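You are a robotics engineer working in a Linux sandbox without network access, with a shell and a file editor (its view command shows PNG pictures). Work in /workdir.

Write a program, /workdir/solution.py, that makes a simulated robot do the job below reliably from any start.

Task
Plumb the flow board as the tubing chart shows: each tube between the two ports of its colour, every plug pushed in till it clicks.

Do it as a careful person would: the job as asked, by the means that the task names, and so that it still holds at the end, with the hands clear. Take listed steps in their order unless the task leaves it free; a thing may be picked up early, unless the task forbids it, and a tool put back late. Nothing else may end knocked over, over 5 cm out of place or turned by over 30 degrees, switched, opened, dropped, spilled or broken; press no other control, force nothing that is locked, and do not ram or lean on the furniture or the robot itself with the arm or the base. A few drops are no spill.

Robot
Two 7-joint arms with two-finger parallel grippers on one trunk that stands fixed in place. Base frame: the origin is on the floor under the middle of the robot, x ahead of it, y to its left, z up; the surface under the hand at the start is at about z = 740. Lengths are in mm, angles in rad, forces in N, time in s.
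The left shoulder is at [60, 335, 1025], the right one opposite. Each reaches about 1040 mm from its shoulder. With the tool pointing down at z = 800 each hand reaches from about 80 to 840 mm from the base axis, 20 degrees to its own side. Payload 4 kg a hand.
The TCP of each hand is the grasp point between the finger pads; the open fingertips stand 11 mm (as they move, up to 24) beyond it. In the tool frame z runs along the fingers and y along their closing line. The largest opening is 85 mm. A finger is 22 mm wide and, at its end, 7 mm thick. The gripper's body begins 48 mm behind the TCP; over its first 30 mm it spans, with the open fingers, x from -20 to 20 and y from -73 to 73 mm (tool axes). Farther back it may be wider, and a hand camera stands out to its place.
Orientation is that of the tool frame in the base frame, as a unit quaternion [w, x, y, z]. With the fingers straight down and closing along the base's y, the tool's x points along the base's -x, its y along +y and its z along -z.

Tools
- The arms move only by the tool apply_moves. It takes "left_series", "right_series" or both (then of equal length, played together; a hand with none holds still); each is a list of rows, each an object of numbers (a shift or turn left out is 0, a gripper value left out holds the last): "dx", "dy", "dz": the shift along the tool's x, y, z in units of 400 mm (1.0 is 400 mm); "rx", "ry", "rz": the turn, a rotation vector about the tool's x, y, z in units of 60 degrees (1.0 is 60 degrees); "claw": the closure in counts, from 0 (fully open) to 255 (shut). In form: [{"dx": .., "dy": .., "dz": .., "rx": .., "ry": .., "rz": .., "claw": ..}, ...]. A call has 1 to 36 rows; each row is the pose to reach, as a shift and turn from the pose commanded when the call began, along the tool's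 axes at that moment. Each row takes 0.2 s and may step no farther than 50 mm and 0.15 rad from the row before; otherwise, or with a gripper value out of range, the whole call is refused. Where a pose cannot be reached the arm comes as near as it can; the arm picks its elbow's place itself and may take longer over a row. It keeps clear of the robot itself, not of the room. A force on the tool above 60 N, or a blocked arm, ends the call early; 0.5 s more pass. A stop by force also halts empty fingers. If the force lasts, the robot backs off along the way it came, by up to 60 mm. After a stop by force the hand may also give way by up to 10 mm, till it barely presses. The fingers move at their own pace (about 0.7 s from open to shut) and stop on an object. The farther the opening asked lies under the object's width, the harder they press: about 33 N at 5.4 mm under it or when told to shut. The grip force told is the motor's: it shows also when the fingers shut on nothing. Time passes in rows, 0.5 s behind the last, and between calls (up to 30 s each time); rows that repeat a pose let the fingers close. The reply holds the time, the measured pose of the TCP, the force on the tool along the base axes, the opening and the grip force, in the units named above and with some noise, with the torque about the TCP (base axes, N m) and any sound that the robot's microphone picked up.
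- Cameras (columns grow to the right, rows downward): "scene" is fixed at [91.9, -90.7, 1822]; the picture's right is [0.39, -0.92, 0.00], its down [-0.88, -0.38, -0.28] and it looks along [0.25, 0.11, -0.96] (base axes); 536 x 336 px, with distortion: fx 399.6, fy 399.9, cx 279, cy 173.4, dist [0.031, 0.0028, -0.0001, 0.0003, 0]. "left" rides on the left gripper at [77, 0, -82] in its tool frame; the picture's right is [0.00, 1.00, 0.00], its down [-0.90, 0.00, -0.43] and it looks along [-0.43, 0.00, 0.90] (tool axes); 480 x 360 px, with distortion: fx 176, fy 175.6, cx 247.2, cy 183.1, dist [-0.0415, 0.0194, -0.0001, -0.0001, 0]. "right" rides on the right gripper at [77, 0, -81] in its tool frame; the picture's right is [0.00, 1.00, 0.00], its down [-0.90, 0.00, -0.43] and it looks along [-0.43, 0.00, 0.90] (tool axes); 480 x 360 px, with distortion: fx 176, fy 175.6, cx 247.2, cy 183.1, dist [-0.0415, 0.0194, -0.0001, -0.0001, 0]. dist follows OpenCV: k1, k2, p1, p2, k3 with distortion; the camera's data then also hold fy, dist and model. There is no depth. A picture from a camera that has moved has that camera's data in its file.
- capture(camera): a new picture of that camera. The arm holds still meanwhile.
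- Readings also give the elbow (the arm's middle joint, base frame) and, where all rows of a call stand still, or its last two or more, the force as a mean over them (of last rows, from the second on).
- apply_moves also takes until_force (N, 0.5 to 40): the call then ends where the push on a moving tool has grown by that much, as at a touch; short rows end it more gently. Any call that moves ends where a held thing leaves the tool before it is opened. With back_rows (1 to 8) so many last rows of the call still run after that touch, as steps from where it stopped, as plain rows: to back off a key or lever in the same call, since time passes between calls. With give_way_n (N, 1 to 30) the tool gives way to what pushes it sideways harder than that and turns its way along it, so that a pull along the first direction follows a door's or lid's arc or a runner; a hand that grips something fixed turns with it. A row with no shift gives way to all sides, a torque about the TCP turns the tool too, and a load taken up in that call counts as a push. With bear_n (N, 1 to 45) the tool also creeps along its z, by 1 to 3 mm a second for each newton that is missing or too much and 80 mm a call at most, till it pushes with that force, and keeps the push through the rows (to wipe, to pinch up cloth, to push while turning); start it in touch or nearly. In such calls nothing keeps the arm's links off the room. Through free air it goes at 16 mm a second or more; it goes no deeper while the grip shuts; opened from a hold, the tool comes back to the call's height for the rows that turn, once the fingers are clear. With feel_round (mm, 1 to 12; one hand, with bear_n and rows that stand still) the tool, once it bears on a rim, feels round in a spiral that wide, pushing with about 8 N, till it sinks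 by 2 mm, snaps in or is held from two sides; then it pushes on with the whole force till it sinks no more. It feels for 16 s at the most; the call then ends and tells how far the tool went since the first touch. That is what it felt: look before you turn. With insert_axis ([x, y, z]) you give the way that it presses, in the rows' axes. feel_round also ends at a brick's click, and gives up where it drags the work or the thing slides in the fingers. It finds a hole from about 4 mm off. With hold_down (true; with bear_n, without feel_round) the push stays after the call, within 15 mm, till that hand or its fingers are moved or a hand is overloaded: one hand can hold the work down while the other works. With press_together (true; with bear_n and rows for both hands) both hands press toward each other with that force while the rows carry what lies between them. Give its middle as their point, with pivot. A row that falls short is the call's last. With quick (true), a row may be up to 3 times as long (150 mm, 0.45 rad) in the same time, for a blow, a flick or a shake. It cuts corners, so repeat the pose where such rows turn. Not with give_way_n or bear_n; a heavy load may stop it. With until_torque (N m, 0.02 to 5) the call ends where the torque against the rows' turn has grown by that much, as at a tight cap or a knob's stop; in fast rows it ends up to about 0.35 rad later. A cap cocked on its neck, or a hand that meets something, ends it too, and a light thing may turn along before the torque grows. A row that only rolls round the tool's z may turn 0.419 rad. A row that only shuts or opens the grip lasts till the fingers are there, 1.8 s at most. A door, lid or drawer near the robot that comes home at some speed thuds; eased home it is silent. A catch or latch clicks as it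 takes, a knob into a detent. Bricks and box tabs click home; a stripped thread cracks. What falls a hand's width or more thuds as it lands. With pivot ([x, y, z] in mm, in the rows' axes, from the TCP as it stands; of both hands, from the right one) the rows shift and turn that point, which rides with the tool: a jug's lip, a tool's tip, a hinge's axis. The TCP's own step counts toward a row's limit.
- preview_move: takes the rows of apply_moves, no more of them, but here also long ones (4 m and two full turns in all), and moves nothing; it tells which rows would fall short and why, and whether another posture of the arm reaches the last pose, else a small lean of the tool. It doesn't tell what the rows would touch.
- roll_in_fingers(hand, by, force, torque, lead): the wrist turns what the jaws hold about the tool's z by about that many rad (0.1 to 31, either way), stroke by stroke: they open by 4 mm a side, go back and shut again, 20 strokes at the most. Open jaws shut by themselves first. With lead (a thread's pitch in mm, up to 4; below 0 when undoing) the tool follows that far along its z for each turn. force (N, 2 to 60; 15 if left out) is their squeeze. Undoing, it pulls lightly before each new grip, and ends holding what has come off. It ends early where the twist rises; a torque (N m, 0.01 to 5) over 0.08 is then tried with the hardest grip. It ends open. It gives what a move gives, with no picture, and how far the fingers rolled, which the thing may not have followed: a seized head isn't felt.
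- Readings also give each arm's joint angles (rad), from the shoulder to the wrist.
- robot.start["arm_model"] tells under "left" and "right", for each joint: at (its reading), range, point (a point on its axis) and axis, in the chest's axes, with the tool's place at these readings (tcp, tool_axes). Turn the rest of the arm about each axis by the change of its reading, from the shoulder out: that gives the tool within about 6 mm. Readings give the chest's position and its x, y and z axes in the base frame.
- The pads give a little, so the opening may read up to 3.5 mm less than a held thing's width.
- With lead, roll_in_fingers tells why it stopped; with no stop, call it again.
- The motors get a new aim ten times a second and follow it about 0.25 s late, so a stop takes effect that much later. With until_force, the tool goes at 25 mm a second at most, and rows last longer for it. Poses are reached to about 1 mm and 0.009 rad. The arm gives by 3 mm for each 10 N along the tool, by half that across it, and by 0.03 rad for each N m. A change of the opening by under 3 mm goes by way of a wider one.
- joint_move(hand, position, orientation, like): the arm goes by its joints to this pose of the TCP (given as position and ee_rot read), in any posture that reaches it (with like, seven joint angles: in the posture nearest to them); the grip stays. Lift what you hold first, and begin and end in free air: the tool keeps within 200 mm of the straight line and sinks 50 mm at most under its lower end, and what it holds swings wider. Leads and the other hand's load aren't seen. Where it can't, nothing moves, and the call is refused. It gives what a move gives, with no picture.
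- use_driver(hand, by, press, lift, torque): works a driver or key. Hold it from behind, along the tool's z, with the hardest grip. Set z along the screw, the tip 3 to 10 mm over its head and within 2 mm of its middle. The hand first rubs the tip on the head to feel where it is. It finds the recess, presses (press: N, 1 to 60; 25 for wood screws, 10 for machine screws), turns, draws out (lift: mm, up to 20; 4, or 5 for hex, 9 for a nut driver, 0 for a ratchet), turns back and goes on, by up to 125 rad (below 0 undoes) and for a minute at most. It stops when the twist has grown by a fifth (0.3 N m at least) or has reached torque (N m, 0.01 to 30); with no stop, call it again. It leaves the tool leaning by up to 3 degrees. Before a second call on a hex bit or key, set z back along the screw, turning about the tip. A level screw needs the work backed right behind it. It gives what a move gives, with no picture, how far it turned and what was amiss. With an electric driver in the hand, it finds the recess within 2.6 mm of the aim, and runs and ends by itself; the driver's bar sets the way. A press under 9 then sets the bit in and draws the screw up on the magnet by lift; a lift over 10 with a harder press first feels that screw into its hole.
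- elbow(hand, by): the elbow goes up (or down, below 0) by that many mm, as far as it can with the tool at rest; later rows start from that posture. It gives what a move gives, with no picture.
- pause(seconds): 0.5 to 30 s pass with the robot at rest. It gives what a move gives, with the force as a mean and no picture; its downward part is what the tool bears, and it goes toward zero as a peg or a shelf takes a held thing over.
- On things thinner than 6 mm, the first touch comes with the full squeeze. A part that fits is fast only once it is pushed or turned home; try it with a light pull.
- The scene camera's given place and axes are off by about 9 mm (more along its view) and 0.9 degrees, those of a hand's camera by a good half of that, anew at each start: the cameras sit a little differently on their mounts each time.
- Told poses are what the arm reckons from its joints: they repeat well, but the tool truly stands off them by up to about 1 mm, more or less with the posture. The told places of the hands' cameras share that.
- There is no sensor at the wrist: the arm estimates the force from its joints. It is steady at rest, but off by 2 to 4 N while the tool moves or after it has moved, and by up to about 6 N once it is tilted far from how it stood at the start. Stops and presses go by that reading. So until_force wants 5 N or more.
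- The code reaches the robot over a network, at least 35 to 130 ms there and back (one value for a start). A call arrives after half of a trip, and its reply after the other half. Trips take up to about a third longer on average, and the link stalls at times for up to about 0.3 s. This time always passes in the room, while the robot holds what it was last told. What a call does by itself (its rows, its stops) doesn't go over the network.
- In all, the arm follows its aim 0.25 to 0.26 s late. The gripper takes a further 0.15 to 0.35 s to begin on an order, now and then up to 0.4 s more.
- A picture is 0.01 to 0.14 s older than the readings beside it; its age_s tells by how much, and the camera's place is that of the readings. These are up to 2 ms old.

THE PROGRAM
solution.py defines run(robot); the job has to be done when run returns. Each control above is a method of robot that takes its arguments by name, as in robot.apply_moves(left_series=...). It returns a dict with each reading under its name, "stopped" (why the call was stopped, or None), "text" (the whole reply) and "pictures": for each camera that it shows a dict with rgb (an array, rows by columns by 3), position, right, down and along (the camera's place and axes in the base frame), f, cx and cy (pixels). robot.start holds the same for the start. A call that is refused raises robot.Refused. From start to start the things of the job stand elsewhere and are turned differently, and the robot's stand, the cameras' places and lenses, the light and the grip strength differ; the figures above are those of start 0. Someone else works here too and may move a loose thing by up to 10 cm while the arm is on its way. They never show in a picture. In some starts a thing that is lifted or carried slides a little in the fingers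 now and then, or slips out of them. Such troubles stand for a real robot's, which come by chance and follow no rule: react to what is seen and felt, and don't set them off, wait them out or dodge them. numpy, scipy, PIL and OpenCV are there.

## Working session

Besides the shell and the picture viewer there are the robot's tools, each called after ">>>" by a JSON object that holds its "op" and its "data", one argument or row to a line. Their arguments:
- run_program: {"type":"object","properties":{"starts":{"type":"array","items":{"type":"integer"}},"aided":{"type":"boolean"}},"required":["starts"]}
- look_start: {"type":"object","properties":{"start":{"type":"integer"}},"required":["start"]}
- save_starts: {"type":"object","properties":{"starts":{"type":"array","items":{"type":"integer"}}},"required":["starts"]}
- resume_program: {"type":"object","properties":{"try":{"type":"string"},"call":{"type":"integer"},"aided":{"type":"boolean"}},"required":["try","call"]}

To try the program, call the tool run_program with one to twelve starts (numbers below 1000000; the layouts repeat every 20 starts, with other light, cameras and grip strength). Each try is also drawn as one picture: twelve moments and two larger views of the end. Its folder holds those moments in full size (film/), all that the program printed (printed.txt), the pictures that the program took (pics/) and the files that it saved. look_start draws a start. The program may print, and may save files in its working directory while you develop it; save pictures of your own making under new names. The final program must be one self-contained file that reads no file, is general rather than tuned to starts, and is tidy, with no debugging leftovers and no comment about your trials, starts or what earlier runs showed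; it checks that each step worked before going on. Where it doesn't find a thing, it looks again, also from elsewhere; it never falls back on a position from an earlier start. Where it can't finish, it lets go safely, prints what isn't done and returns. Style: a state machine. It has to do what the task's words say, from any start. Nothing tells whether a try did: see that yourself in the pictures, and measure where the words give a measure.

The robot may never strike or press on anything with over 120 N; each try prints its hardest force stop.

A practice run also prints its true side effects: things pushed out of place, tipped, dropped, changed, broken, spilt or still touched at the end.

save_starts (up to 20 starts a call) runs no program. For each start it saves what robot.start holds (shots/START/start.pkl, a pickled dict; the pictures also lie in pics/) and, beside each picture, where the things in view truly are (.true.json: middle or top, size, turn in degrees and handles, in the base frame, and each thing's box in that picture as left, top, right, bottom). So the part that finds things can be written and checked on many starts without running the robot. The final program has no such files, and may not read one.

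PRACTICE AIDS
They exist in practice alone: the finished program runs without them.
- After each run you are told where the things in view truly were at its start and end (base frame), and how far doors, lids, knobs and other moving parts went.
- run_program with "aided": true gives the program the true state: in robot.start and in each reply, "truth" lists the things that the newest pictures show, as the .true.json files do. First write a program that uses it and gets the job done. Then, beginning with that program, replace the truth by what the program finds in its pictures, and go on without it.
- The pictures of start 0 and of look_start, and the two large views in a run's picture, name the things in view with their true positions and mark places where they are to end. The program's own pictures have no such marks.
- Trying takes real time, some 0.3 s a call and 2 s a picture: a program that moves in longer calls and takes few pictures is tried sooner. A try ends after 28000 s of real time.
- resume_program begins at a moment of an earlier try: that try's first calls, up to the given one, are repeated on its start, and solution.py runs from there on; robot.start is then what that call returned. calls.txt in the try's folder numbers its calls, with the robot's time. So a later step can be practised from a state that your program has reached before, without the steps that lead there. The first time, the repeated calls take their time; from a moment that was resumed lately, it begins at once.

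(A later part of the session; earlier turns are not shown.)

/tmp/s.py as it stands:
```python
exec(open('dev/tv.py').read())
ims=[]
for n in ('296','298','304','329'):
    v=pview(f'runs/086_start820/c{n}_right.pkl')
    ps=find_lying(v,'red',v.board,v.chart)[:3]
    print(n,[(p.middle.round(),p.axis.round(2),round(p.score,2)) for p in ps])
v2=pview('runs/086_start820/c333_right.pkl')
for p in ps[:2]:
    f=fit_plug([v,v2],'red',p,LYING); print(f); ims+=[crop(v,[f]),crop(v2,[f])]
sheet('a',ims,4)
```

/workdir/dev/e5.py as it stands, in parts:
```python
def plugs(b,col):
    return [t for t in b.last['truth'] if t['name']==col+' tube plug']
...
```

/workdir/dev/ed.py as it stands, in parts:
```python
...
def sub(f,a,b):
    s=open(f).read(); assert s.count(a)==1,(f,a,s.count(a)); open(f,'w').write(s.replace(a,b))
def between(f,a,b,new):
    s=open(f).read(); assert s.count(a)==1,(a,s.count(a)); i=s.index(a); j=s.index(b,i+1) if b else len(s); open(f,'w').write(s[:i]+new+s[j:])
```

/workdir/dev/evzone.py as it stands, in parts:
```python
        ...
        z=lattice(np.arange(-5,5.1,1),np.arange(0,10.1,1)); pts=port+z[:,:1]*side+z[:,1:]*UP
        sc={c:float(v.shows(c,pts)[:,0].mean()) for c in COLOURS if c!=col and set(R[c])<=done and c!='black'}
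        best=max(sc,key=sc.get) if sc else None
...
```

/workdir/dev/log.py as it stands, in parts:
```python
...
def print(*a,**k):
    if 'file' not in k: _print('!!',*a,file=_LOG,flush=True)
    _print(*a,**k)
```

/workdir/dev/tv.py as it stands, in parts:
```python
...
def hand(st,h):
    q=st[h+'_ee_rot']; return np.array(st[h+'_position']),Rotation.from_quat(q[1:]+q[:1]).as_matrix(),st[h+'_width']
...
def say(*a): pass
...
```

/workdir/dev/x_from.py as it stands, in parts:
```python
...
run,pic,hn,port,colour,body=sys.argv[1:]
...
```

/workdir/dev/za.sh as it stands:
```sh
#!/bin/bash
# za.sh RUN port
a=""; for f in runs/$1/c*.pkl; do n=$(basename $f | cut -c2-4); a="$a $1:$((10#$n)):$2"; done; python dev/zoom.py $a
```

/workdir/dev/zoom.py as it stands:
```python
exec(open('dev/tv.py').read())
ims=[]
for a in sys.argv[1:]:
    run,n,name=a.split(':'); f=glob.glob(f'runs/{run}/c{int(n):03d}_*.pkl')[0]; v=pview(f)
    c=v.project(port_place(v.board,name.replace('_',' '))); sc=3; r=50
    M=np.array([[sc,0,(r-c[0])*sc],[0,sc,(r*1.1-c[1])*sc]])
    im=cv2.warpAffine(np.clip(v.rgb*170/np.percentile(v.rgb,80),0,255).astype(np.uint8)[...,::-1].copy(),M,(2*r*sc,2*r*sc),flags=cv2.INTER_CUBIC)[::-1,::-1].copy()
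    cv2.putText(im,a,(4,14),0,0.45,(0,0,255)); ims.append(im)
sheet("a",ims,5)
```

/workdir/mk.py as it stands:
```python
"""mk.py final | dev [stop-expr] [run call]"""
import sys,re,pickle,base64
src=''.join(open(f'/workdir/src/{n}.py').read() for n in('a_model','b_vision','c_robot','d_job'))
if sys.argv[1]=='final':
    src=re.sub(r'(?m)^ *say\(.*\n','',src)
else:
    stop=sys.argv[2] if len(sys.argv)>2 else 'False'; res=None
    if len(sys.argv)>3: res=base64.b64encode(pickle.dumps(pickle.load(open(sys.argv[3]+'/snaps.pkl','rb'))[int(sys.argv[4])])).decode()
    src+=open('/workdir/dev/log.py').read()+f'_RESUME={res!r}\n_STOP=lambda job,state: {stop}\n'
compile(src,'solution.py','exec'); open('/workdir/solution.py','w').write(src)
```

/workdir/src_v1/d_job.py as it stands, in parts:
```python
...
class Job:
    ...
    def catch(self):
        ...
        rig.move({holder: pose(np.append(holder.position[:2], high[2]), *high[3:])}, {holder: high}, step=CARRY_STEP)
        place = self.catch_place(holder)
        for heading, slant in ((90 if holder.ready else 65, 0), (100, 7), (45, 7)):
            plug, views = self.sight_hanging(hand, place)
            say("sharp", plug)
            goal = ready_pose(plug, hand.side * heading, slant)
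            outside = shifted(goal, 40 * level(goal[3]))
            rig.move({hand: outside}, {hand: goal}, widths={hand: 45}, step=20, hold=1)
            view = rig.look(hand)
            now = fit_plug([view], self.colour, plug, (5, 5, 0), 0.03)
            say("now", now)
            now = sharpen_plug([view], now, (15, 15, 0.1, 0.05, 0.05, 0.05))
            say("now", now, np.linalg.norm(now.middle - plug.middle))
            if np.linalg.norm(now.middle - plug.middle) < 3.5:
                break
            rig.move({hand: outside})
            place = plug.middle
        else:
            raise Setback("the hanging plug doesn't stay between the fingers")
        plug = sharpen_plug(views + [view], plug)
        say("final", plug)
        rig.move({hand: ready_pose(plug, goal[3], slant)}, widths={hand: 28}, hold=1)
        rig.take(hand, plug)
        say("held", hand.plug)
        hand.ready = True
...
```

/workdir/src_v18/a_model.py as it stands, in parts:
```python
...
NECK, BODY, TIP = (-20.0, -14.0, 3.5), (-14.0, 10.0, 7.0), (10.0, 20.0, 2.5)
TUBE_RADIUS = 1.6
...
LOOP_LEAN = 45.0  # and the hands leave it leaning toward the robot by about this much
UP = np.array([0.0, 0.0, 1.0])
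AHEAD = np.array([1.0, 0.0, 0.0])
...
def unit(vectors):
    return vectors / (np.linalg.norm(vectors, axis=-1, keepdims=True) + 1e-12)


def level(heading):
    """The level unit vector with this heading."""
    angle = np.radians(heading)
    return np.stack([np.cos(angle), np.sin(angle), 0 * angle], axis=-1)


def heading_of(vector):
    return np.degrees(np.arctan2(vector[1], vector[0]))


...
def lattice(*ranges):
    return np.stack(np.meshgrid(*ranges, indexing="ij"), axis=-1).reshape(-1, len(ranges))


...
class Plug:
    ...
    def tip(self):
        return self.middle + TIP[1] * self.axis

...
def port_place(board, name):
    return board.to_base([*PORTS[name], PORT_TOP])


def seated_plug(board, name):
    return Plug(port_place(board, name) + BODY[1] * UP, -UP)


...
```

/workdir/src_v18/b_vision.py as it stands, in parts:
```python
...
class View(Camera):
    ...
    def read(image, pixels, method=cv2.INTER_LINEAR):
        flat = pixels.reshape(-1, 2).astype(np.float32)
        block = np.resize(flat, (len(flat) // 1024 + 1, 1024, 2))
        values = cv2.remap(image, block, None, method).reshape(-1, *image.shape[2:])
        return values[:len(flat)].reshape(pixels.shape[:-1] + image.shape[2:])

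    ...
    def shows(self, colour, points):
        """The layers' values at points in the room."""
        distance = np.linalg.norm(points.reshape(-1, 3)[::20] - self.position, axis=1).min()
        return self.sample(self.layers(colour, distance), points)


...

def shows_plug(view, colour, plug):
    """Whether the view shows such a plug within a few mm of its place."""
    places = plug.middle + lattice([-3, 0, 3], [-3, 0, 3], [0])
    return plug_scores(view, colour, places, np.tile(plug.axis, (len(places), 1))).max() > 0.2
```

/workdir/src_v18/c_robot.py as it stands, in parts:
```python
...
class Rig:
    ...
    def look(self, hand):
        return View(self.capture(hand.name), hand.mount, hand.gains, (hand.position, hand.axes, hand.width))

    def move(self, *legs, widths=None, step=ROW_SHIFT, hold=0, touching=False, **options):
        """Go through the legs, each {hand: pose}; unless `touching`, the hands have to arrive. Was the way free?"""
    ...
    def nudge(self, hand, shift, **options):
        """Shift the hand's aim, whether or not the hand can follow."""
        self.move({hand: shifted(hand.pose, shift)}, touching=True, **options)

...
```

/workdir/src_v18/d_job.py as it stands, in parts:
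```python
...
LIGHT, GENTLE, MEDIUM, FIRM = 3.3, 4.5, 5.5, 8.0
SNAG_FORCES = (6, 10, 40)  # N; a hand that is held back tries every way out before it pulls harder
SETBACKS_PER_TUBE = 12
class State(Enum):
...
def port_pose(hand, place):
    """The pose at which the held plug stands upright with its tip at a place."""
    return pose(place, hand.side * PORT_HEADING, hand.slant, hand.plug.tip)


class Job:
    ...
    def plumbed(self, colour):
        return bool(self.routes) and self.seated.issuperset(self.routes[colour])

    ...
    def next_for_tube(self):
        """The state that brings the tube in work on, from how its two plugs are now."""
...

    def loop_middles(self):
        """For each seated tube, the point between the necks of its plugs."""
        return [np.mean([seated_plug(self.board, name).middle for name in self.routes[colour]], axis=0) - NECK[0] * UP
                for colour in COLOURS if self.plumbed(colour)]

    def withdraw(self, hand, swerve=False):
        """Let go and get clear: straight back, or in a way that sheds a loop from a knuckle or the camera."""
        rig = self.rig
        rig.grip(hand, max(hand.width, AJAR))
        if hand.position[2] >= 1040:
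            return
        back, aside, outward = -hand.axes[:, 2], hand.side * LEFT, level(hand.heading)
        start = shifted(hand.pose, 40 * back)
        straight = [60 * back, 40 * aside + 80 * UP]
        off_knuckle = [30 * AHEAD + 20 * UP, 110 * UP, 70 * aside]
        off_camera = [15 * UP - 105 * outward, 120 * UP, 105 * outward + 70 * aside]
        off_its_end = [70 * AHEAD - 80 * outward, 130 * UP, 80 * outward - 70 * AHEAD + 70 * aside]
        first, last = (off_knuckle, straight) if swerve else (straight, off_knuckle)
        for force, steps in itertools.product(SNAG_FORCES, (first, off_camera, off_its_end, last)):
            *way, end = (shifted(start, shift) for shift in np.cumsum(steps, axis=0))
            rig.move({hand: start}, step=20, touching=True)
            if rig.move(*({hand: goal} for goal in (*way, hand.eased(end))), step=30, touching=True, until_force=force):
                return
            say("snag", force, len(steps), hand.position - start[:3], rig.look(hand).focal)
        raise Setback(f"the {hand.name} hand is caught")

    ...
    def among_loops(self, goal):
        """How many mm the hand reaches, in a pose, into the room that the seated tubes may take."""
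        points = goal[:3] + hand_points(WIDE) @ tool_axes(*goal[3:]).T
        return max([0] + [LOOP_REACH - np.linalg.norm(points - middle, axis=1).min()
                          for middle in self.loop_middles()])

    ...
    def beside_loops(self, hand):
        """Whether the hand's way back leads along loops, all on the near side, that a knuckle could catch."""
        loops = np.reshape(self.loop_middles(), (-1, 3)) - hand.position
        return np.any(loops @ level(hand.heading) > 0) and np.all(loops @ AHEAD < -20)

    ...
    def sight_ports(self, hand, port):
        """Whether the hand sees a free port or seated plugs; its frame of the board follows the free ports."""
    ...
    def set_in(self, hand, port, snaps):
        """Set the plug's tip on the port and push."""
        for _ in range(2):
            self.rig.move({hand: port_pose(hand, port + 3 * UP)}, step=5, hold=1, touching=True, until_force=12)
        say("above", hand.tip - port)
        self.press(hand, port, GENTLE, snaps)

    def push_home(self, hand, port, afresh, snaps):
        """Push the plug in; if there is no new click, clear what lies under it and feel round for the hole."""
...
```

View /workdir/v/a.png

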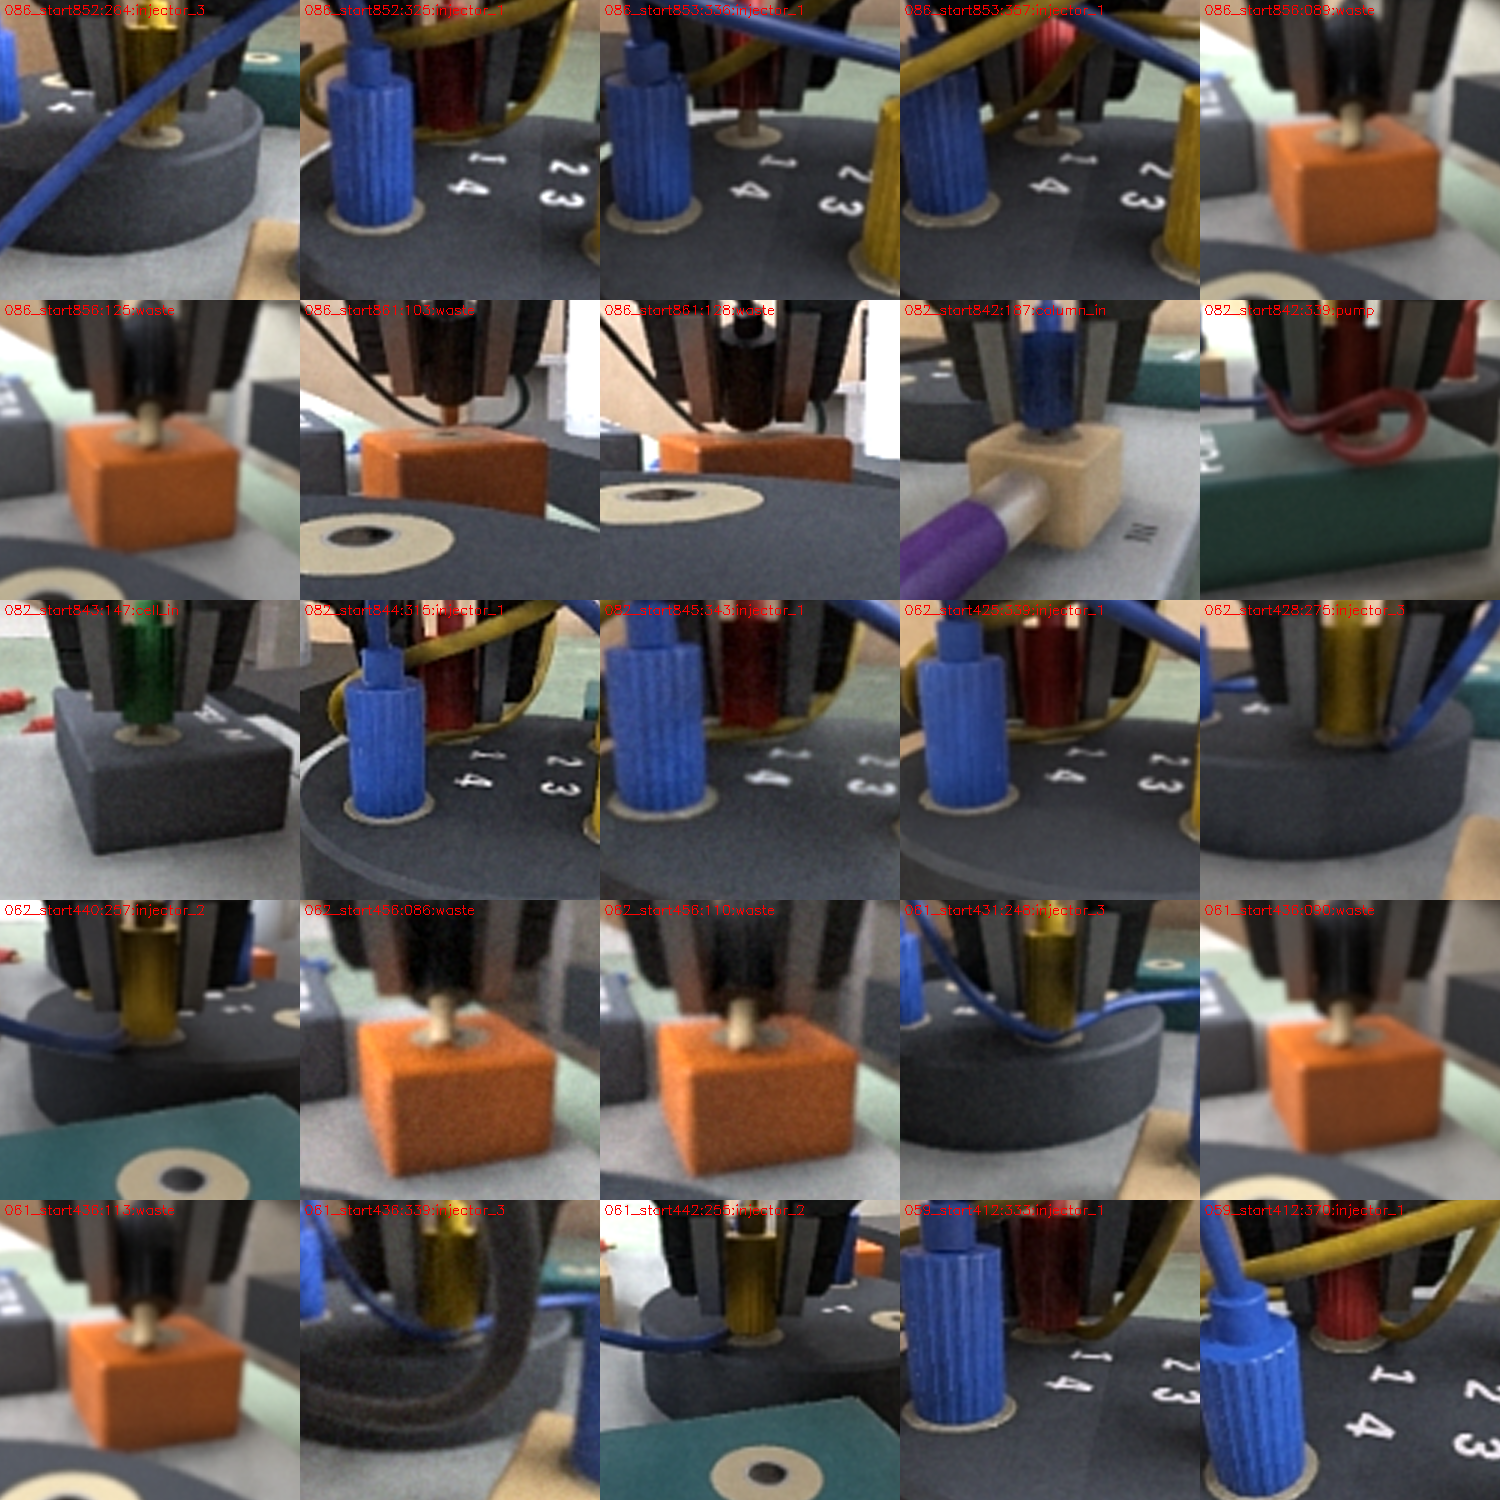

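```bash
cd /workdir && cat > dev/gives.py <<'E'
import glob,re,sys,numpy as np
import matplotlib; matplotlib.use('Agg')
E
python dev/gives.py 2>&1 | tail -1; cat > dev/gives.py <<'E'
import glob,re,sys,numpy as np,cv2
rows=[]
for r in sys.argv[1:]:
  for f in sorted(glob.glob(f'runs/{r}_start*/log.txt')):
    for b in re.split(r'(?m)^== ',open(f).read()):
        if not b.startswith('PLUG_IN'): continue
        stalled=False
        for part in re.split(r'# pushed[^\n]*\n',b)[:-1]:
            st=re.findall(r'moves \| (\w) [^\n]*F\[([^\]]*)\][^\n]*?(heard: snap)?(?:.\])?\n\s+# press \[([^\]]*)\] (\S+)',part)
            seq=[(-float(s[3].split()[2]),float(s[4]),int(s[1].split(',')[2]),bool(s[2])) for s in st]
            k=[i for i,s in enumerate(seq) if s[3]]
            if k and k[0]>0: rows.append((f.split('/')[1],b.split('\n')[0][8:],st[0][0],stalled,seq[k[0]-1],seq[k[0]],seq))
            stalled=bool(seq) and not k and seq[-1][0]>5
print(len(rows))
g0=np.array([r[4][1] for r in rows]); g1=np.array([r[5][1] for r in rows]); s=np.array([r[3] for r in rows])
im=np.full((700,700,3),255,np.uint8)
for k in range(14): cv2.line(im,(k*50,0),(k*50,700),(220,)*3); cv2.line(im,(0,700-k*50),(700,700-k*50),(220,)*3); cv2.putText(im,str(k),(k*50,695),0,.4,0); cv2.putText(im,str(k),(0,700-k*50),0,.4,0)
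for a,b,c in zip(g0,g1,s): cv2.circle(im,(int(a*50+np.random.rand()*4),int(700-b*50+np.random.rand()*4)),4 if c else 2,(0,0,255) if c else (200,0,0),-1)
cv2.imwrite('v/a.png',im)
for r in rows:
    if r[3] or r[5][1]>7.3: print(r[:4],[(round(a,1),round(b,1),c,'*'*d) for a,b,c,d in r[6]])
E
python dev/gives.py 058 059 061 062 070 082 086 | sed "s/, '')/)/g"
```

```text
ModuleNotFoundError: No module named 'matplotlib'
792
('058_start337', 'black after call 78', 'L', False) [(0.3, 0.3, 2), (3.0, 1.1, 5), (5.1, 2.4, 10), (6.4, 4.6, 14), (9.4, 5.0, 16), (10.5, 7.3, 21, '*')]
('058_start402', 'yellow after call 246', 'L', False) [(7.6, 3.5, 4), (8.6, 6.0, 10), (9.7, 8.4, 13, '*')]
('058_start403', 'red after call 285', 'R', True) [(10.3, 2.5, 14), (11.5, 4.8, 21, '*')]
('058_start404', 'red after call 336', 'R', True) [(9.2, 3.3, 15), (9.8, 6.1, 20), (10.6, 8.8, 26, '*')]
('058_start407', 'yellow after call 225', 'R', False) [(0.2, -0.4, 1), (2.4, 0.8, 4), (4.0, 2.7, 6), (5.5, 4.7, 10), (7.4, 6.2, 15), (8.6, 8.5, 19, '*')]
('059_start413', 'red after call 349', 'R', False) [(0.1, 0.5, 0), (2.6, 1.4, 2), (5.2, 2.3, 5), (6.7, 4.3, 9), (8.9, 5.6, 12), (10.3, 7.7, 16, '*')]
('059_start414', 'yellow after call 441', 'L', False) [(1.1, -0.2, 0), (3.7, 0.7, 4), (5.0, 2.9, 6), (7.4, 4.0, 10), (8.0, 6.8, 15), (10.3, 8.0, 18, '*')]
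('059_start416', 'yellow after call 332', 'L', False) [(8.8, 3.5, 1), (8.7, 7.0, 6), (10.3, 8.9, 10, '*')]
('059_start417', 'red after call 363', 'L', False) [(6.0, 3.5, 7), (6.7, 6.3, 15), (9.2, 7.3, 15), (10.3, 9.6, 22, '*')]
('059_start419', 'yellow after call 271', 'L', True) [(8.2, 3.4, 14), (9.1, 6.0, 20, '*')]
('059_start419', 'red after call 318', 'R', False) [(0.1, 0.4, 1), (2.2, 1.7, 4), (4.3, 3.1, 7), (5.2, 5.7, 10), (6.5, 7.8, 13), (9.8, 8.0, 13, '*')]
('059_start421', 'green after call 149', 'L', False) [(0.6, 0.1, 0), (2.8, 1.3, 1), (4.3, 3.2, 5), (5.9, 5.2, 8), (7.1, 7.4, 13), (10.3, 7.7, 15, '*')]
('061_start424', 'yellow after call 247', 'R', False) [(0.7, -0.4, 4), (3.2, 0.6, 6), (5.2, 2.0, 8), (6.5, 4.2, 12), (8.6, 5.6, 16), (9.7, 7.9, 20), (10.6, 10.4, 23, '*')]
('061_start432', 'red after call 430', 'R', False) [(0.1, 0.3, 2), (2.1, 1.8, 4), (3.9, 3.5, 7), (5.1, 5.7, 12), (8.1, 6.2, 13), (10.0, 7.8, 16, '*')]
('061_start442', 'yellow after call 243', 'L', True) [(7.4, 3.5, 10), (7.4, 6.9, 15), (8.2, 9.6, 21, '*')]
('061_start442', 'red after call 292', 'R', False) [(0.4, 0.1, 3), (2.3, 1.7, 5), (4.3, 3.1, 7), (6.0, 4.9, 13), (8.8, 5.6, 14), (10.0, 7.9, 18, '*')]
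('062_start425', 'red after call 346', 'R', False) [(0.2, 0.3, 1), (3.5, 0.5, 2), (5.2, 2.2, 2), (7.3, 3.6, 6), (8.3, 6.0, 10), (10.8, 7.1, 12), (12.3, 9.1, 16, '*')]
('062_start427', 'green after call 133', 'L', False) [(7.4, 3.5, 4), (8.3, 6.0, 10), (10.2, 7.6, 12, '*')]
('062_start440', 'yellow after call 245', 'L', True) [(8.3, 3.1, 15), (8.9, 6.0, 22), (9.0, 9.3, 32, '*')]
('062_start456', 'yellow after call 466', 'L', False) [(5.3, 3.5, 6), (5.4, 6.8, 13), (8.4, 7.3, 14, '*')]
('070_start708', 'black after call 79', 'L', False) [(-0.0, 0.9, 2), (2.2, 2.1, 5), (4.1, 3.6, 11), (5.2, 6.0, 16), (6.8, 7.7, 18), (8.9, 9.1, 22, '*')]
('082_start839', 'red after call 330', 'R', False) [(0.1, 0.3, -2), (1.9, 2.0, 1), (4.2, 3.2, 5), (5.0, 5.8, 7), (8.3, 5.9, 8), (9.7, 8.0, 12, '*')]
('082_start842', 'red after call 327', 'L', True) [(7.6, 3.5, 12), (9.4, 5.2, 16, '*')]
('082_start844', 'red after call 301', 'R', True) [(9.4, 2.7, 14), (10.0, 5.5, 20), (11.1, 7.8, 25), (11.6, 10.7, 29, '*')]
('082_start850', 'red after call 314', 'R', False) [(-0.2, 0.8, 0), (2.0, 2.1, 2), (4.0, 3.5, 5), (5.3, 5.7, 10), (7.4, 7.0, 12), (9.6, 8.3, 14, '*')]
('086_start820', 'blue after call 203', 'R', False) [(9.2, 3.5, 4), (11.4, 4.7, 7), (12.3, 7.3, 12, '*')]
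('086_start852', 'red after call 310', 'R', True) [(10.5, 3.3, 14), (12.0, 5.2, 18, '*')]
('086_start854', 'yellow after call 264', 'L', False) [(8.0, 3.5, 7), (8.9, 6.1, 11), (9.8, 8.7, 17, '*')]
```

View /workdir/v/a.png

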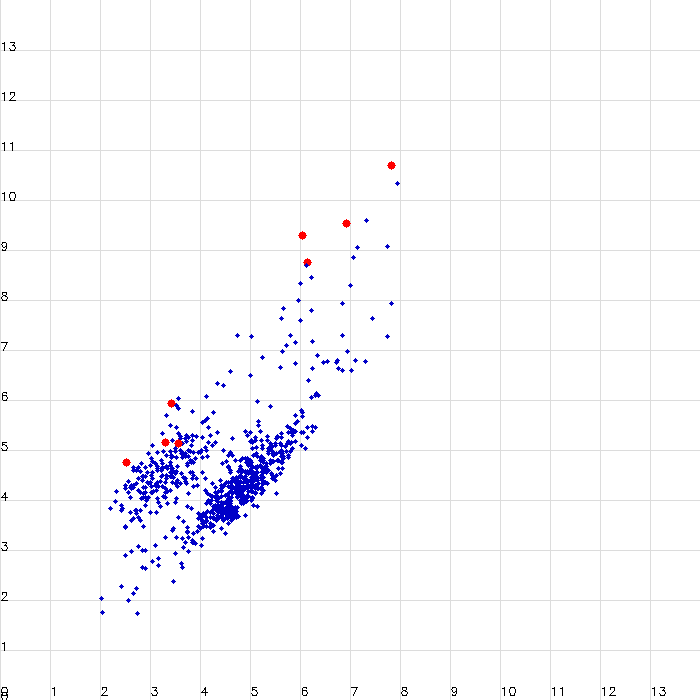

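```bash
cd /workdir && sed -n 440,562p src/d_job.py; cat dev/ed.py; sed -n 272,305p runs/087_start900/calls.txt | awk '{printf "%s %.1f; ", $1, $2-p; p=$2}'; echo; sed -n 410,443p runs/087_start820/calls.txt | awk '{printf "%s %.1f; ", $1, $2-p; p=$2}'
```

```text
    # -- plugging in

    def port_of(self, hand):
        """The port of the tube in work that lies on this hand's side."""
        return sorted(self.routes[self.colour], key=PORTS.get)[self.hands.index(hand)]

    def plug_in(self):
        """The right hand goes first, so that the left one tips the loop away from the free ports."""
        rig = self.rig
        hand = [hand for hand in self.hands if hand.ready][-1]
        name = self.port_of(hand)
        port = port_place(hand.board, name)
        self.come_down(hand, port)
        if not (self.sight_ports(hand, port) or self.board_sought):
            return State.SEEK_BOARD
        port, self.board_sought = port_place(hand.board, name), False
        if self.pushes[name]:
            self.sweep(hand, port, (0, 180, 230, 130)[self.pushes[name] % 4])
        self.pushes[name] += 1
        snaps = rig.heard["snap"]
        try:
            self.push_home(hand, port, self.pushes[name] % 2 == 1, snaps)
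        finally:
            if rig.heard["snap"] > snaps:
                self.seated.add(name)
        if name not in self.seated:
            rig.nudge(hand, 40 * UP, step=10)
            hand.ready = self.pushes[name] % 2 == 1
            raise Setback(f"the plug didn't click in the port '{name}'")
        self.withdraw(hand, swerve=self.beside_loops(hand))
        return self.next_for_tube()

    def carry(self, hand, port, *way, **options):
        """Move the held plug through places ahead of, beyond and above a port; a hand with the other end follows."""
        followers = [other for other in self.hands if other.ready and other is not hand]
        legs = ({hand: port_pose(hand, port + (ahead, -hand.side * beyond, above)),
                 **{other: port_pose(other, port + (ahead, other.side * 165, above + 50)) for other in followers}}
                for ahead, beyond, above in way)
        return self.rig.move(*legs, step=PAIR_STEP, hold=1, **options)

    def come_down(self, hand, port):
        """Bring the held plug to just above a port."""
        top = 150 if self.rig.other(hand).ready and np.linalg.norm(hand.tip - port) > 60 else 70
        if any(np.linalg.norm((middle - LOOP_LEAN * AHEAD - port)[:2]) < 40 for middle in self.loop_middles()):
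            # From beyond the port, the loop that leans over it goes under the sloping fingers, not under their tips.
            self.carry(hand, port, (0, 60, top), (0, 60, 25))
            if self.carry(hand, port, (0, 0, 25), touching=True, until_force=8):
                return
            # The hand is held back: the loop has slipped over one end of the camera.
            for ahead in (70, -70):
                say("noosed", ahead, self.rig.look(hand).focal)
                self.carry(hand, port, (0, 60, 33), touching=True)
                if self.carry(hand, port, (ahead, 60, 33), (ahead, 60, top), touching=True, until_force=8):
                    break
        self.carry(hand, port, (0, 0, top), (0, 0, 25))

    def beside_loops(self, hand):
        """Whether the hand's way back leads along loops, all on the near side, that a knuckle could catch."""
        loops = np.reshape(self.loop_middles(), (-1, 3)) - hand.position
        return np.any(loops @ level(hand.heading) > 0) and np.all(loops @ AHEAD < -20)

    def plugs_in_view(self, hand, view):
        """The ports in which a view shows the plug that was seated there."""
        return {name for colour, names in self.routes.items() for name in self.seated.intersection(names)
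                if shows_plug(view, colour, seated_plug(hand.board, name))}

    def sight_ports(self, hand, port):
        """Whether the hand sees a free port or seated plugs; its frame of the board follows the free ports."""
        view = self.rig.look(hand)
        rings = {name: place for name, place in find_rings(view, hand.board, reach=20).items()
                 if name not in self.seated and np.linalg.norm(place - port) < 115}
        say("rings", {name: place - port_place(hand.board, name) for name, place in rings.items()})
        if rings and min(np.linalg.norm(place - port_place(hand.board, name)) for name, place in rings.items()) > 1.8:
            hand.board = aligned(hand.board, rings)
        return bool(rings) or len(self.plugs_in_view(hand, view)) >= 2

    def sweep(self, hand, port, angle):
        """Brush aside, with the plug's tip and at an angle to the hand's heading, any tube that lies over the port."""
        along, way = level(hand.heading + angle), ((-28, 42), (-16, 3), (22, 3), (0, 8))
        self.rig.move(*({hand: port_pose(hand, port + out * along + up * UP)} for out, up in way),
                      step=8, touching=True, until_force=12)

    def set_in(self, hand, port, snaps):
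        """Set the plug's tip on the port and push."""
        for _ in range(2):
            self.rig.move({hand: port_pose(hand, port + 3 * UP)}, step=5, hold=1, touching=True, until_force=12)
        say("above", hand.tip - port)
        self.press(hand, port, GENTLE, snaps)

    def push_home(self, hand, port, afresh, snaps):
        """Push the plug in; if there is no new click, clear what lies under it and feel round for the hole."""
        rig = self.rig
        self.set_in(hand, port, snaps)
        if rig.heard["snap"] == snaps and afresh and port[2] - hand.tip[2] > TIP[1] - TIP[0] - 2 * TUBE_RADIUS:
            say(rig.look(hand).focal)
            rig.nudge(hand, 50 * UP, step=10)
            self.sweep(hand, port, 180)
            self.set_in(hand, port, snaps)
        if rig.heard["snap"] == snaps:
            say(rig.look(hand).focal)
            rig.move({hand: port_pose(hand, port + (max(hand.tip[2] - port[2], 0) + 3) * UP)}, touching=True)
            rig.nudge(hand, 0 * UP, hold=3, bear_n=12, feel_round=5 if afresh else 9,
                      insert_axis=hand.plug.axis.tolist())
            say("felt", hand.tip - port)
            self.press(hand, port, FIRM, snaps)

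    def press(self, hand, port, limit, snaps):
        """Push down till the plug doesn't yield: firmly once its tip is in, lightly once it has clicked home."""
        rig, aim = self.rig, hand.position[2]
        while hand.position[2] - aim <= limit and port[2] - hand.tip[2] < 18:
            rig.nudge(hand, -3.5 * UP, step=2)
            aim -= 3.5
            say("press", hand.tip - port, hand.position[2] - aim)
            depth = port[2] - hand.tip[2]
            if rig.heard["snap"] > snaps:
                limit = LIGHT if depth > 9 else MEDIUM
            elif depth > 2.5:
                limit = FIRM
        say("pushed", hand.tip - port, rig.heard["snap"] - snaps)
        rig.nudge(hand, max(hand.position[2] - aim - 1, 0) * UP)

    @property
A,B,C,D=('/workdir/src/%s.py'%n for n in('a_model','b_vision','c_robot','d_job'))
def sub(f,a,b):
    s=open(f).read(); assert s.count(a)==1,(f,a,s.count(a)); open(f,'w').write(s.replace(a,b))
def between(f,a,b,new):
    s=open(f).read(); assert s.count(a)==1,(a,s.count(a)); i=s.index(a); j=s.index(b,i+1) if b else len(s); open(f,'w').write(s[:i]+new+s[j:])
272 532.7; 273 0.1; 274 1.8; 275 1.0; 276 1.0; 277 1.0; 278 1.0; 279 1.0; 280 1.0; 281 1.0; 282 0.8; 283 1.8; 284 5.8; 285 1.1; 286 1.0; 287 1.0; 288 1.0; 289 1.0; 290 1.0; 291 1.0; 292 0.9; 293 0.8; 294 1.0; 295 5.5; 296 1.0; 297 1.0; 298 1.0; 299 0.8; 300 1.6; 301 1.0; 302 6.6; 303 3.2; 304 1.6; 305 0.1; 
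410 795.9; 411 0.1; 412 6.2; 413 1.2; 414 1.0; 415 1.0; 416 1.1; 417 1.0; 418 1.0; 419 1.0; 420 1.0; 421 0.8; 422 1.8; 423 5.8; 424 1.2; 425 1.0; 426 1.1; 427 1.0; 428 1.0; 429 1.0; 430 1.0; 431 1.0; 432 0.8; 433 0.9; 434 17.4; 435 1.0; 436 1.0; 437 1.0; 438 0.8; 439 2.3; 440 1.0; 441 6.8; 442 4.4; 443 0.1; 
```

```bash
cd /workdir && python - <<'E'
exec(open('dev/ed.py').read())
sub(B,'''def shows_plug(''','''def lies_over(view, colour, port):
    """Whether the view shows a tube of this colour across the way down into a port."""
    side = unit(np.cross(port - view.position, UP))
    way = port + lattice(np.arange(-5.0, 6), np.arange(0.0, 11)) @ (side, UP)
    return view.shows(colour, way)[:, 0].mean() > 0.1


def shows_plug(''')
between(D,'    def loop_middles(self):','    def withdraw(','''    def loop_middles(self):
        """For each seated tube, the point between the necks of its plugs."""
        return {colour: np.mean([seated_plug(self.board, name).middle for name in names], axis=0) - NECK[0] * UP
                for colour, names in self.routes.items() if self.plumbed(colour)}

''')
sub(D,'''                          for middle in self.loop_middles()])''','''                          for middle in self.loop_middles().values()])''')
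sub(D,'''        if any(np.linalg.norm((middle - LOOP_LEAN * AHEAD - port)[:2]) < 40 for middle in self.loop_middles()):
''','''        crests = (middle - LOOP_LEAN * AHEAD for middle in self.loop_middles().values())
        if any(np.linalg.norm((crest - port)[:2]) < 40 for crest in crests):
''')
sub(D,'np.reshape(self.loop_middles(), (-1, 3))','np.reshape([*self.loop_middles().values()], (-1, 3))')
sub(D,'''        if not (self.sight_ports(hand, port) or self.board_sought):
            return State.SEEK_BOARD
        port, self.board_sought = port_place(hand.board, name), False
        if self.pushes[name]:
            self.sweep(hand, port, (0, 180, 230, 130)[self.pushes[name] % 4])
''','''        view = rig.look(hand)
        if not (self.sight_ports(hand, view, port) or self.board_sought):
            return State.SEEK_BOARD
        port, self.board_sought = port_place(hand.board, name), False
        if self.pushes[name]:
            self.sweep(hand, port, SWEEPS[self.pushes[name] % len(SWEEPS)])
        else:
            self.uncover(hand, view, port)
''')
sub(D,'''    def sight_ports(self, hand, port):''','''    def sight_ports(self, hand, view, port):''')
sub(D,'''        view = self.rig.look(hand)
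        rings = {name''','''        rings = {name''')
between(D,'    def sweep(self','    def set_in(','''    def nearest_loop(self, port):
        """The colour of the seated tube that is nearest to a port, or None."""
        loops = self.loop_middles()
        return min(loops, key=lambda colour: np.linalg.norm(loops[colour] - port), default=None)

    def sweep(self, hand, port, angle=0):
        """Push tubes off the port with the plug's tip, and hold them there till they have taken that bend."""
        def go(*shifts, hold=0):
            self.rig.move(*({hand: port_pose(hand, port + 2 * UP + shift)} for shift in shifts),
                          step=8, hold=hold, touching=True, until_force=12)

        loop = self.nearest_loop(port)
        heading = angle + (heading_of(self.loop_middles()[loop] - port) if loop else hand.heading + 180)
        go(40 * UP - 30 * level(heading), -18 * level(heading))
        for along in level(heading + np.array([-25, 25])):
            end = next(end for end in np.outer(np.arange(35, -1, -5), along)
                       if all(np.linalg.norm(port + end - port_place(hand.board, name)) > 24 for name in self.seated))
            go(0 * UP, end, hold=12)
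            say("swept", end, hand.tip - port, self.rig.look(hand).focal)
        go(UP)

    def uncover(self, hand, view, port):
        """Sweep the port while the nearest seated tube is seen to lie over it."""
        loop = self.nearest_loop(port)
        if loop and lies_over(view, loop, port):
            self.sweep(hand, port)
            self.rig.move({hand: port_pose(hand, port + 25 * UP)}, step=8, hold=2, touching=True)
            if lies_over(self.rig.look(hand), loop, port):
                self.sweep(hand, port)

''')
sub(D,'''        if rig.heard["snap"] == snaps and afresh and port[2] - hand.tip[2] > TIP[1] - TIP[0] - 2 * TUBE_RADIUS:
            say(rig.look(hand).focal)
            rig.nudge(hand, 50 * UP, step=10)
            self.sweep(hand, port, 180)
            self.set_in(hand, port, snaps)
''','''        for angle in (0, 180) if afresh and self.seated else ():
            if rig.heard["snap"] == snaps and port[2] - hand.tip[2] > TIP[1] - TIP[0] - 2 * TUBE_RADIUS:
                say("stalled", rig.look(hand).focal)
                rig.nudge(hand, 50 * UP, step=10)
                self.sweep(hand, port, angle)
                self.set_in(hand, port, snaps)
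''')
sub(D,'''        self.withdraw(hand, swerve=self.beside_loops(hand))
        return self.next_for_tube()
''','''        say("home", name, rig.look(hand).focal)
        self.withdraw(hand, swerve=self.beside_loops(hand))
        return self.next_for_tube()
''')
sub(D,'SNAG_FORCES = (','SWEEPS = (180, 0, 60, -60)  # ways to sweep a port, as angles from the way into the nearest loop\nSNAG_FORCES = (')
E
sed -i "s/sc={c:float(v.shows(c,pts)\[:,0\].mean()) for c in COLOURS if c!=col and set(R\[c\])<=done and c!='black'}/cs=sorted((c for c in COLOURS if c!=col and set(R[c])<=done),key=lambda c:np.linalg.norm(np.mean([PORTS[n] for n in R[c]],axis=0)-PORTS[name]))[:1]; sc={c:float(v.shows(c,pts)[:,0].mean()) for c in cs}/" dev/evzone.py; python dev/evzone.py 058 059 061 062 070 082 086 | head -32
cat > /tmp/b1.txt <<'E'
job.uncover(hand,rig.look(hand),port)
job.push_home(hand,port,True,rig.heard['snap']); rig.look(hand)
job.withdraw(hand)
E
python dev/x_from.py 087_start908 321 L "injector 2" yellow /tmp/b1.txt
```

```text
836
0.93 yellow injector 1 062_start439 c315_right [(0.1, '0'), (-9.5, '1')]
0.79 yellow injector 1 070_start639 c345_right [(-10.9, '1')]
0.60 black cell in 061_start436 c222_left [(-0.7, '0'), (-10.2, '1')]
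0.55 black injector 4 061_start429 c207_left [(-0.3, '0'), (-9.9, '1')]
0.54 black injector 4 059_start417 c197_left [(-10.2, '1')]
0.54 black injector 4 058_start400 c198_left [(-10.5, '1')]
0.54 black injector 4 082_start839 c208_left [(-10.1, '1')]
0.54 black injector 4 086_start852 c207_left [(-9.9, '1')]
0.54 black injector 4 058_start407 c187_left [(-10.4, '1')]
0.53 black injector 4 061_start424 c204_left [(-9.9, '1')]
0.53 black injector 4 058_start404 c212_left [(-10.0, '1')]
0.53 black injector 4 070_start639 c226_left [(-9.7, '1')]
0.52 black injector 4 058_start408 c211_left [(-10.1, '1')]
0.52 black injector 4 062_start455 c197_left [(-10.1, '1')]
0.52 black injector 4 061_start431 c194_left [(-10.1, '1')]
0.52 black injector 4 070_start662 c213_left [(-9.4, '1')]
0.52 black injector 4 082_start848 c210_left [(-10.3, '1')]
0.51 black injector 2 082_start820 c273_left [(-10.1, '1')]
0.51 black injector 4 082_start851 c198_left [(-9.4, '1')]
0.51 black injector 4 086_start854 c191_left [(-10.0, '1')]
0.51 black injector 4 070_start674 c192_left [(-9.8, '1')]
0.51 black injector 4 082_start847 c193_left [(-9.7, '1')]
0.50 black cell in 061_start433 c134_left [(-10.2, '1')]
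0.50 black injector 4 082_start849 c192_left [(-9.8, '1')]
0.50 black injector 4 082_start845 c225_left [(-9.4, '1')]
0.49 black injector 4 061_start434 c202_left [(-10.2, '1')]
0.49 black injector 4 058_start337 c190_left [(-9.6, '1')]
0.49 black injector 4 059_start411 c192_left [(-0.2, '0'), (-8.8, '1')]
0.49 black cell in 058_start400 c137_left [(-10.1, '1')]
0.49 black injector 4 086_start857 c201_left [(-10.1, '1')]
0.49 black injector 4 058_start403 c192_left [(-10.0, '1')]
```

>>> {"op": "resume_program", "data": {
  "try": "087_start908",
  "call": 280
}}

```text
start 908: the program ran to its end; ended at 551 s after 25 calls; force stops 0; side effects: none; picture: runs/091_start908/film.png
truly, at the start (base frame, mm): red tube middle [422.0, -266.0, 743.0]; red tube plug middle [336.0, -219.0, 747.0], turned 79.0 degrees; red tube plug middle [327.0, -284.0, 747.0], turned 78.0 degrees; yellow tube middle [490.0, -226.0, 744.0]; yellow tube plug middle [459.0, -71.0, 747.0], turned 9.0 degrees; yellow tube plug middle [522.0, -381.0, 747.0], turned -86.0 degrees; blue tube middle [502.0, -326.0, 743.0]; blue tube plug middle [413.0, -340.0, 747.0], turned 119.0 degrees; blue tube plug middle [423.0, -388.0, 747.0], turned 109.0 degrees; green tube middle [384.0, 368.0, 743.0]; green tube plug middle [314.0, 437.0, 747.0], turned 63.0 degrees; green tube plug middle [287.0, 377.0, 747.0], turned 63.0 degrees; black tube middle [343.0, 268.0, 743.0]; black tube plug middle [248.0, 291.0, 747.0], turned 94.0 degrees; black tube plug middle [255.0, 226.0, 747.0], turned 94.0 degrees; tubing chart middle [651.0, -28.0, 873.0], turned -80.0 degrees
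truly, at the end (base frame, mm): red tube middle [422.0, -266.0, 743.0]; red tube plug middle [336.0, -219.0, 747.0], turned 79.0 degrees; red tube plug middle [327.0, -284.0, 747.0], turned 78.0 degrees; yellow tube middle [329.0, 27.0, 862.0]; yellow tube plug middle [347.0, 84.0, 796.0], turned 54.0 degrees; yellow tube plug middle [346.0, 38.0, 795.0], turned -60.0 degrees; blue tube middle [367.0, 45.0, 805.0]; blue tube plug middle [300.0, 38.0, 795.0], turned 83.0 degrees; blue tube plug middle [392.0, -14.0, 795.0], turned -16.0 degrees; green tube middle [340.0, -144.0, 869.0]; green tube plug middle [316.0, -78.0, 795.0], turned 71.0 degrees; green tube plug middle [390.0, -139.0, 795.0], turned -139.0 degrees; black tube middle [286.0, -98.0, 878.0]; black tube plug middle [264.0, -32.0, 795.0], turned 70.0 degrees; black tube plug middle [315.0, -123.0, 795.0], turned -87.0 degrees; flow board middle [332.0, 7.0, 762.0], turned -91.0 degrees
```

```bash
cd /workdir && dev/za.sh 091_start908 injector_2; grep -E '#|heard' runs/091_start908/log.txt | cut -c1-170 | tail -42; python dev/x_from.py 087_start900 321 L "injector 2" yellow /tmp/b1.txt
```

```text
   # Plug(middle=array([ 4.  ,  0.  , 20.79]), axis=array([0.62, 0.  , 0.78]), score=0.0) True 38.66958652968019
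   # swept [-10.86 -22.52  -0.  ] [-10.72 -21.68   1.7 ] 176.0
   # swept [ 10.27 -22.79  -0.  ] [ 10.37 -23.36   2.5 ] 176.0
   # above [ 0.51 -0.41  3.41]
   # press [ 0.71 -0.13  0.11] 0.20000000000004547
   # press [ 0.97 -0.31 -1.18] 2.3999999999999773
   # press [ 0.94 -0.71 -1.45] 5.600000000000023
   # pushed [ 0.94 -0.71 -1.45] 0
   # 176.0
19 t540.0 r55 moves | L [349.8, 93.4, 814.3] h70 r-0 l41 F[-1, 0, -1] w14.0 g31 q[0.2, 0.7, 0.2, 2.2, -1.1, 0.9, -0.3] {'bear_n': 12, 'feel_round': 5} ['the left tool wen
   # felt [-0.72 -0.25 -9.93]
   # press [ -0.63  -0.27 -10.  ] 3.400000000000091
   # pushed [ -0.63  -0.27 -10.  ] 1
left [331.29  40.8  740.67] -90.28731032950938 0.02229711288016034 6
right [329.78  41.76 740.21] -90.22799919732829 0.02545389595714198 6
```

View /workdir/v/a.png

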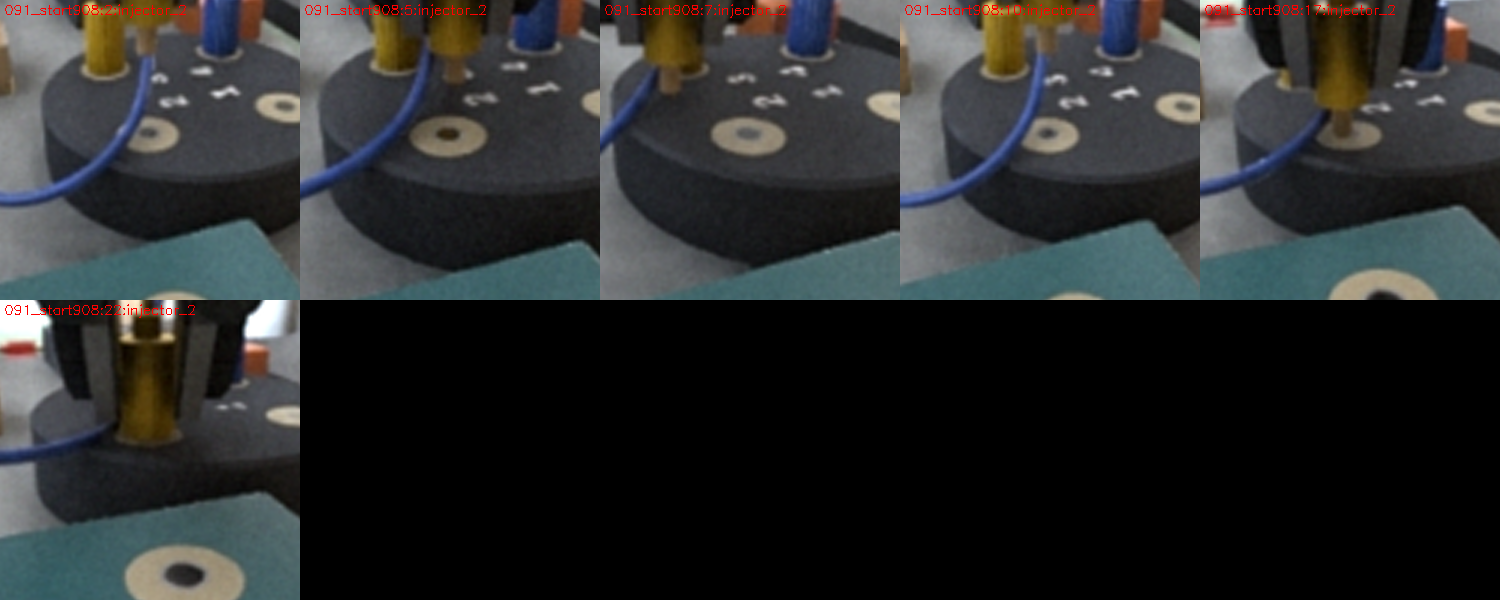

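```bash
cd /workdir && python - <<'E'
exec(open('dev/ed.py').read())
sub(B,'''    """Whether the view shows a tube of this colour across the way down into a port."""''','''    """Whether the view shows a tube across the way down into a port; black can't be told from the dark blocks."""''')
sub(B,'return view.shows(colour, way)[:, 0].mean() > 0.1','return colour != "black" and view.shows(colour, way)[:, 0].mean() > 0.08')
sub(D,'np.array([-25, 25])','np.array([-30, 30])')
sub(D,'name)) > 24 for','name)) > 22 for')
E
python dev/x_from.py 087_start900 321 L "injector 2" yellow /tmp/b1.txt
```

```text
(no output)
```

>>> {"op": "resume_program", "data": {
  "try": "087_start900",
  "call": 273
}}

```text
start 900: the program ran to its end; ended at 656 s after 70 calls; force stops 0; side effects: none; picture: runs/092_start900/film.png
truly, at the start (base frame, mm): red tube middle [447.0, -254.0, 743.0]; red tube plug middle [358.0, -200.0, 747.0], turned 69.0 degrees; red tube plug middle [364.0, -245.0, 747.0], turned 137.0 degrees; yellow tube middle [515.0, -215.0, 743.0]; yellow tube plug middle [484.0, -60.0, 747.0], turned 8.0 degrees; yellow tube plug middle [546.0, -370.0, 747.0], turned -172.0 degrees; blue tube middle [442.0, -314.0, 743.0]; blue tube plug middle [344.0, -321.0, 747.0], turned 111.0 degrees; blue tube plug middle [369.0, -378.0, 747.0], turned 109.0 degrees; green tube middle [370.0, 415.0, 743.0]; green tube plug middle [282.0, 458.0, 747.0], turned 82.0 degrees; green tube plug middle [275.0, 392.0, 747.0], turned 82.0 degrees; black tube middle [392.0, 268.0, 743.0]; black tube plug middle [318.0, 332.0, 747.0], turned 66.0 degrees; black tube plug middle [294.0, 271.0, 747.0], turned 67.0 degrees; tubing chart middle [682.0,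 28.0, 873.0], turned -102.0 degrees
truly, at the end (base frame, mm): red tube middle [436.0, -284.0, 743.0]; red tube plug middle [372.0, -212.0, 747.0], turned -117.0 degrees; red tube plug middle [353.0, -247.0, 747.0], turned -137.0 degrees; yellow tube middle [329.0, 116.0, 875.0]; yellow tube plug middle [344.0, 118.0, 797.0], turned 72.0 degrees; yellow tube plug middle [344.0, 71.0, 795.0], turned -69.0 degrees; blue tube middle [351.0, 90.0, 811.0]; blue tube plug middle [298.0, 72.0, 796.0], turned 96.0 degrees; blue tube plug middle [390.0, 21.0, 796.0], turned -69.0 degrees; green tube middle [344.0, -107.0, 872.0]; green tube plug middle [315.0, -44.0, 795.0], turned 71.0 degrees; green tube plug middle [390.0, -105.0, 795.0], turned -93.0 degrees; black tube middle [279.0, -67.0, 877.0]; black tube plug middle [262.0, 1.0, 795.0], turned 71.0 degrees; black tube plug middle [315.0, -89.0, 795.0], turned -96.0 degrees; flow board middle [330.0, 41.0, 762.0], turned -90.0 degrees
```

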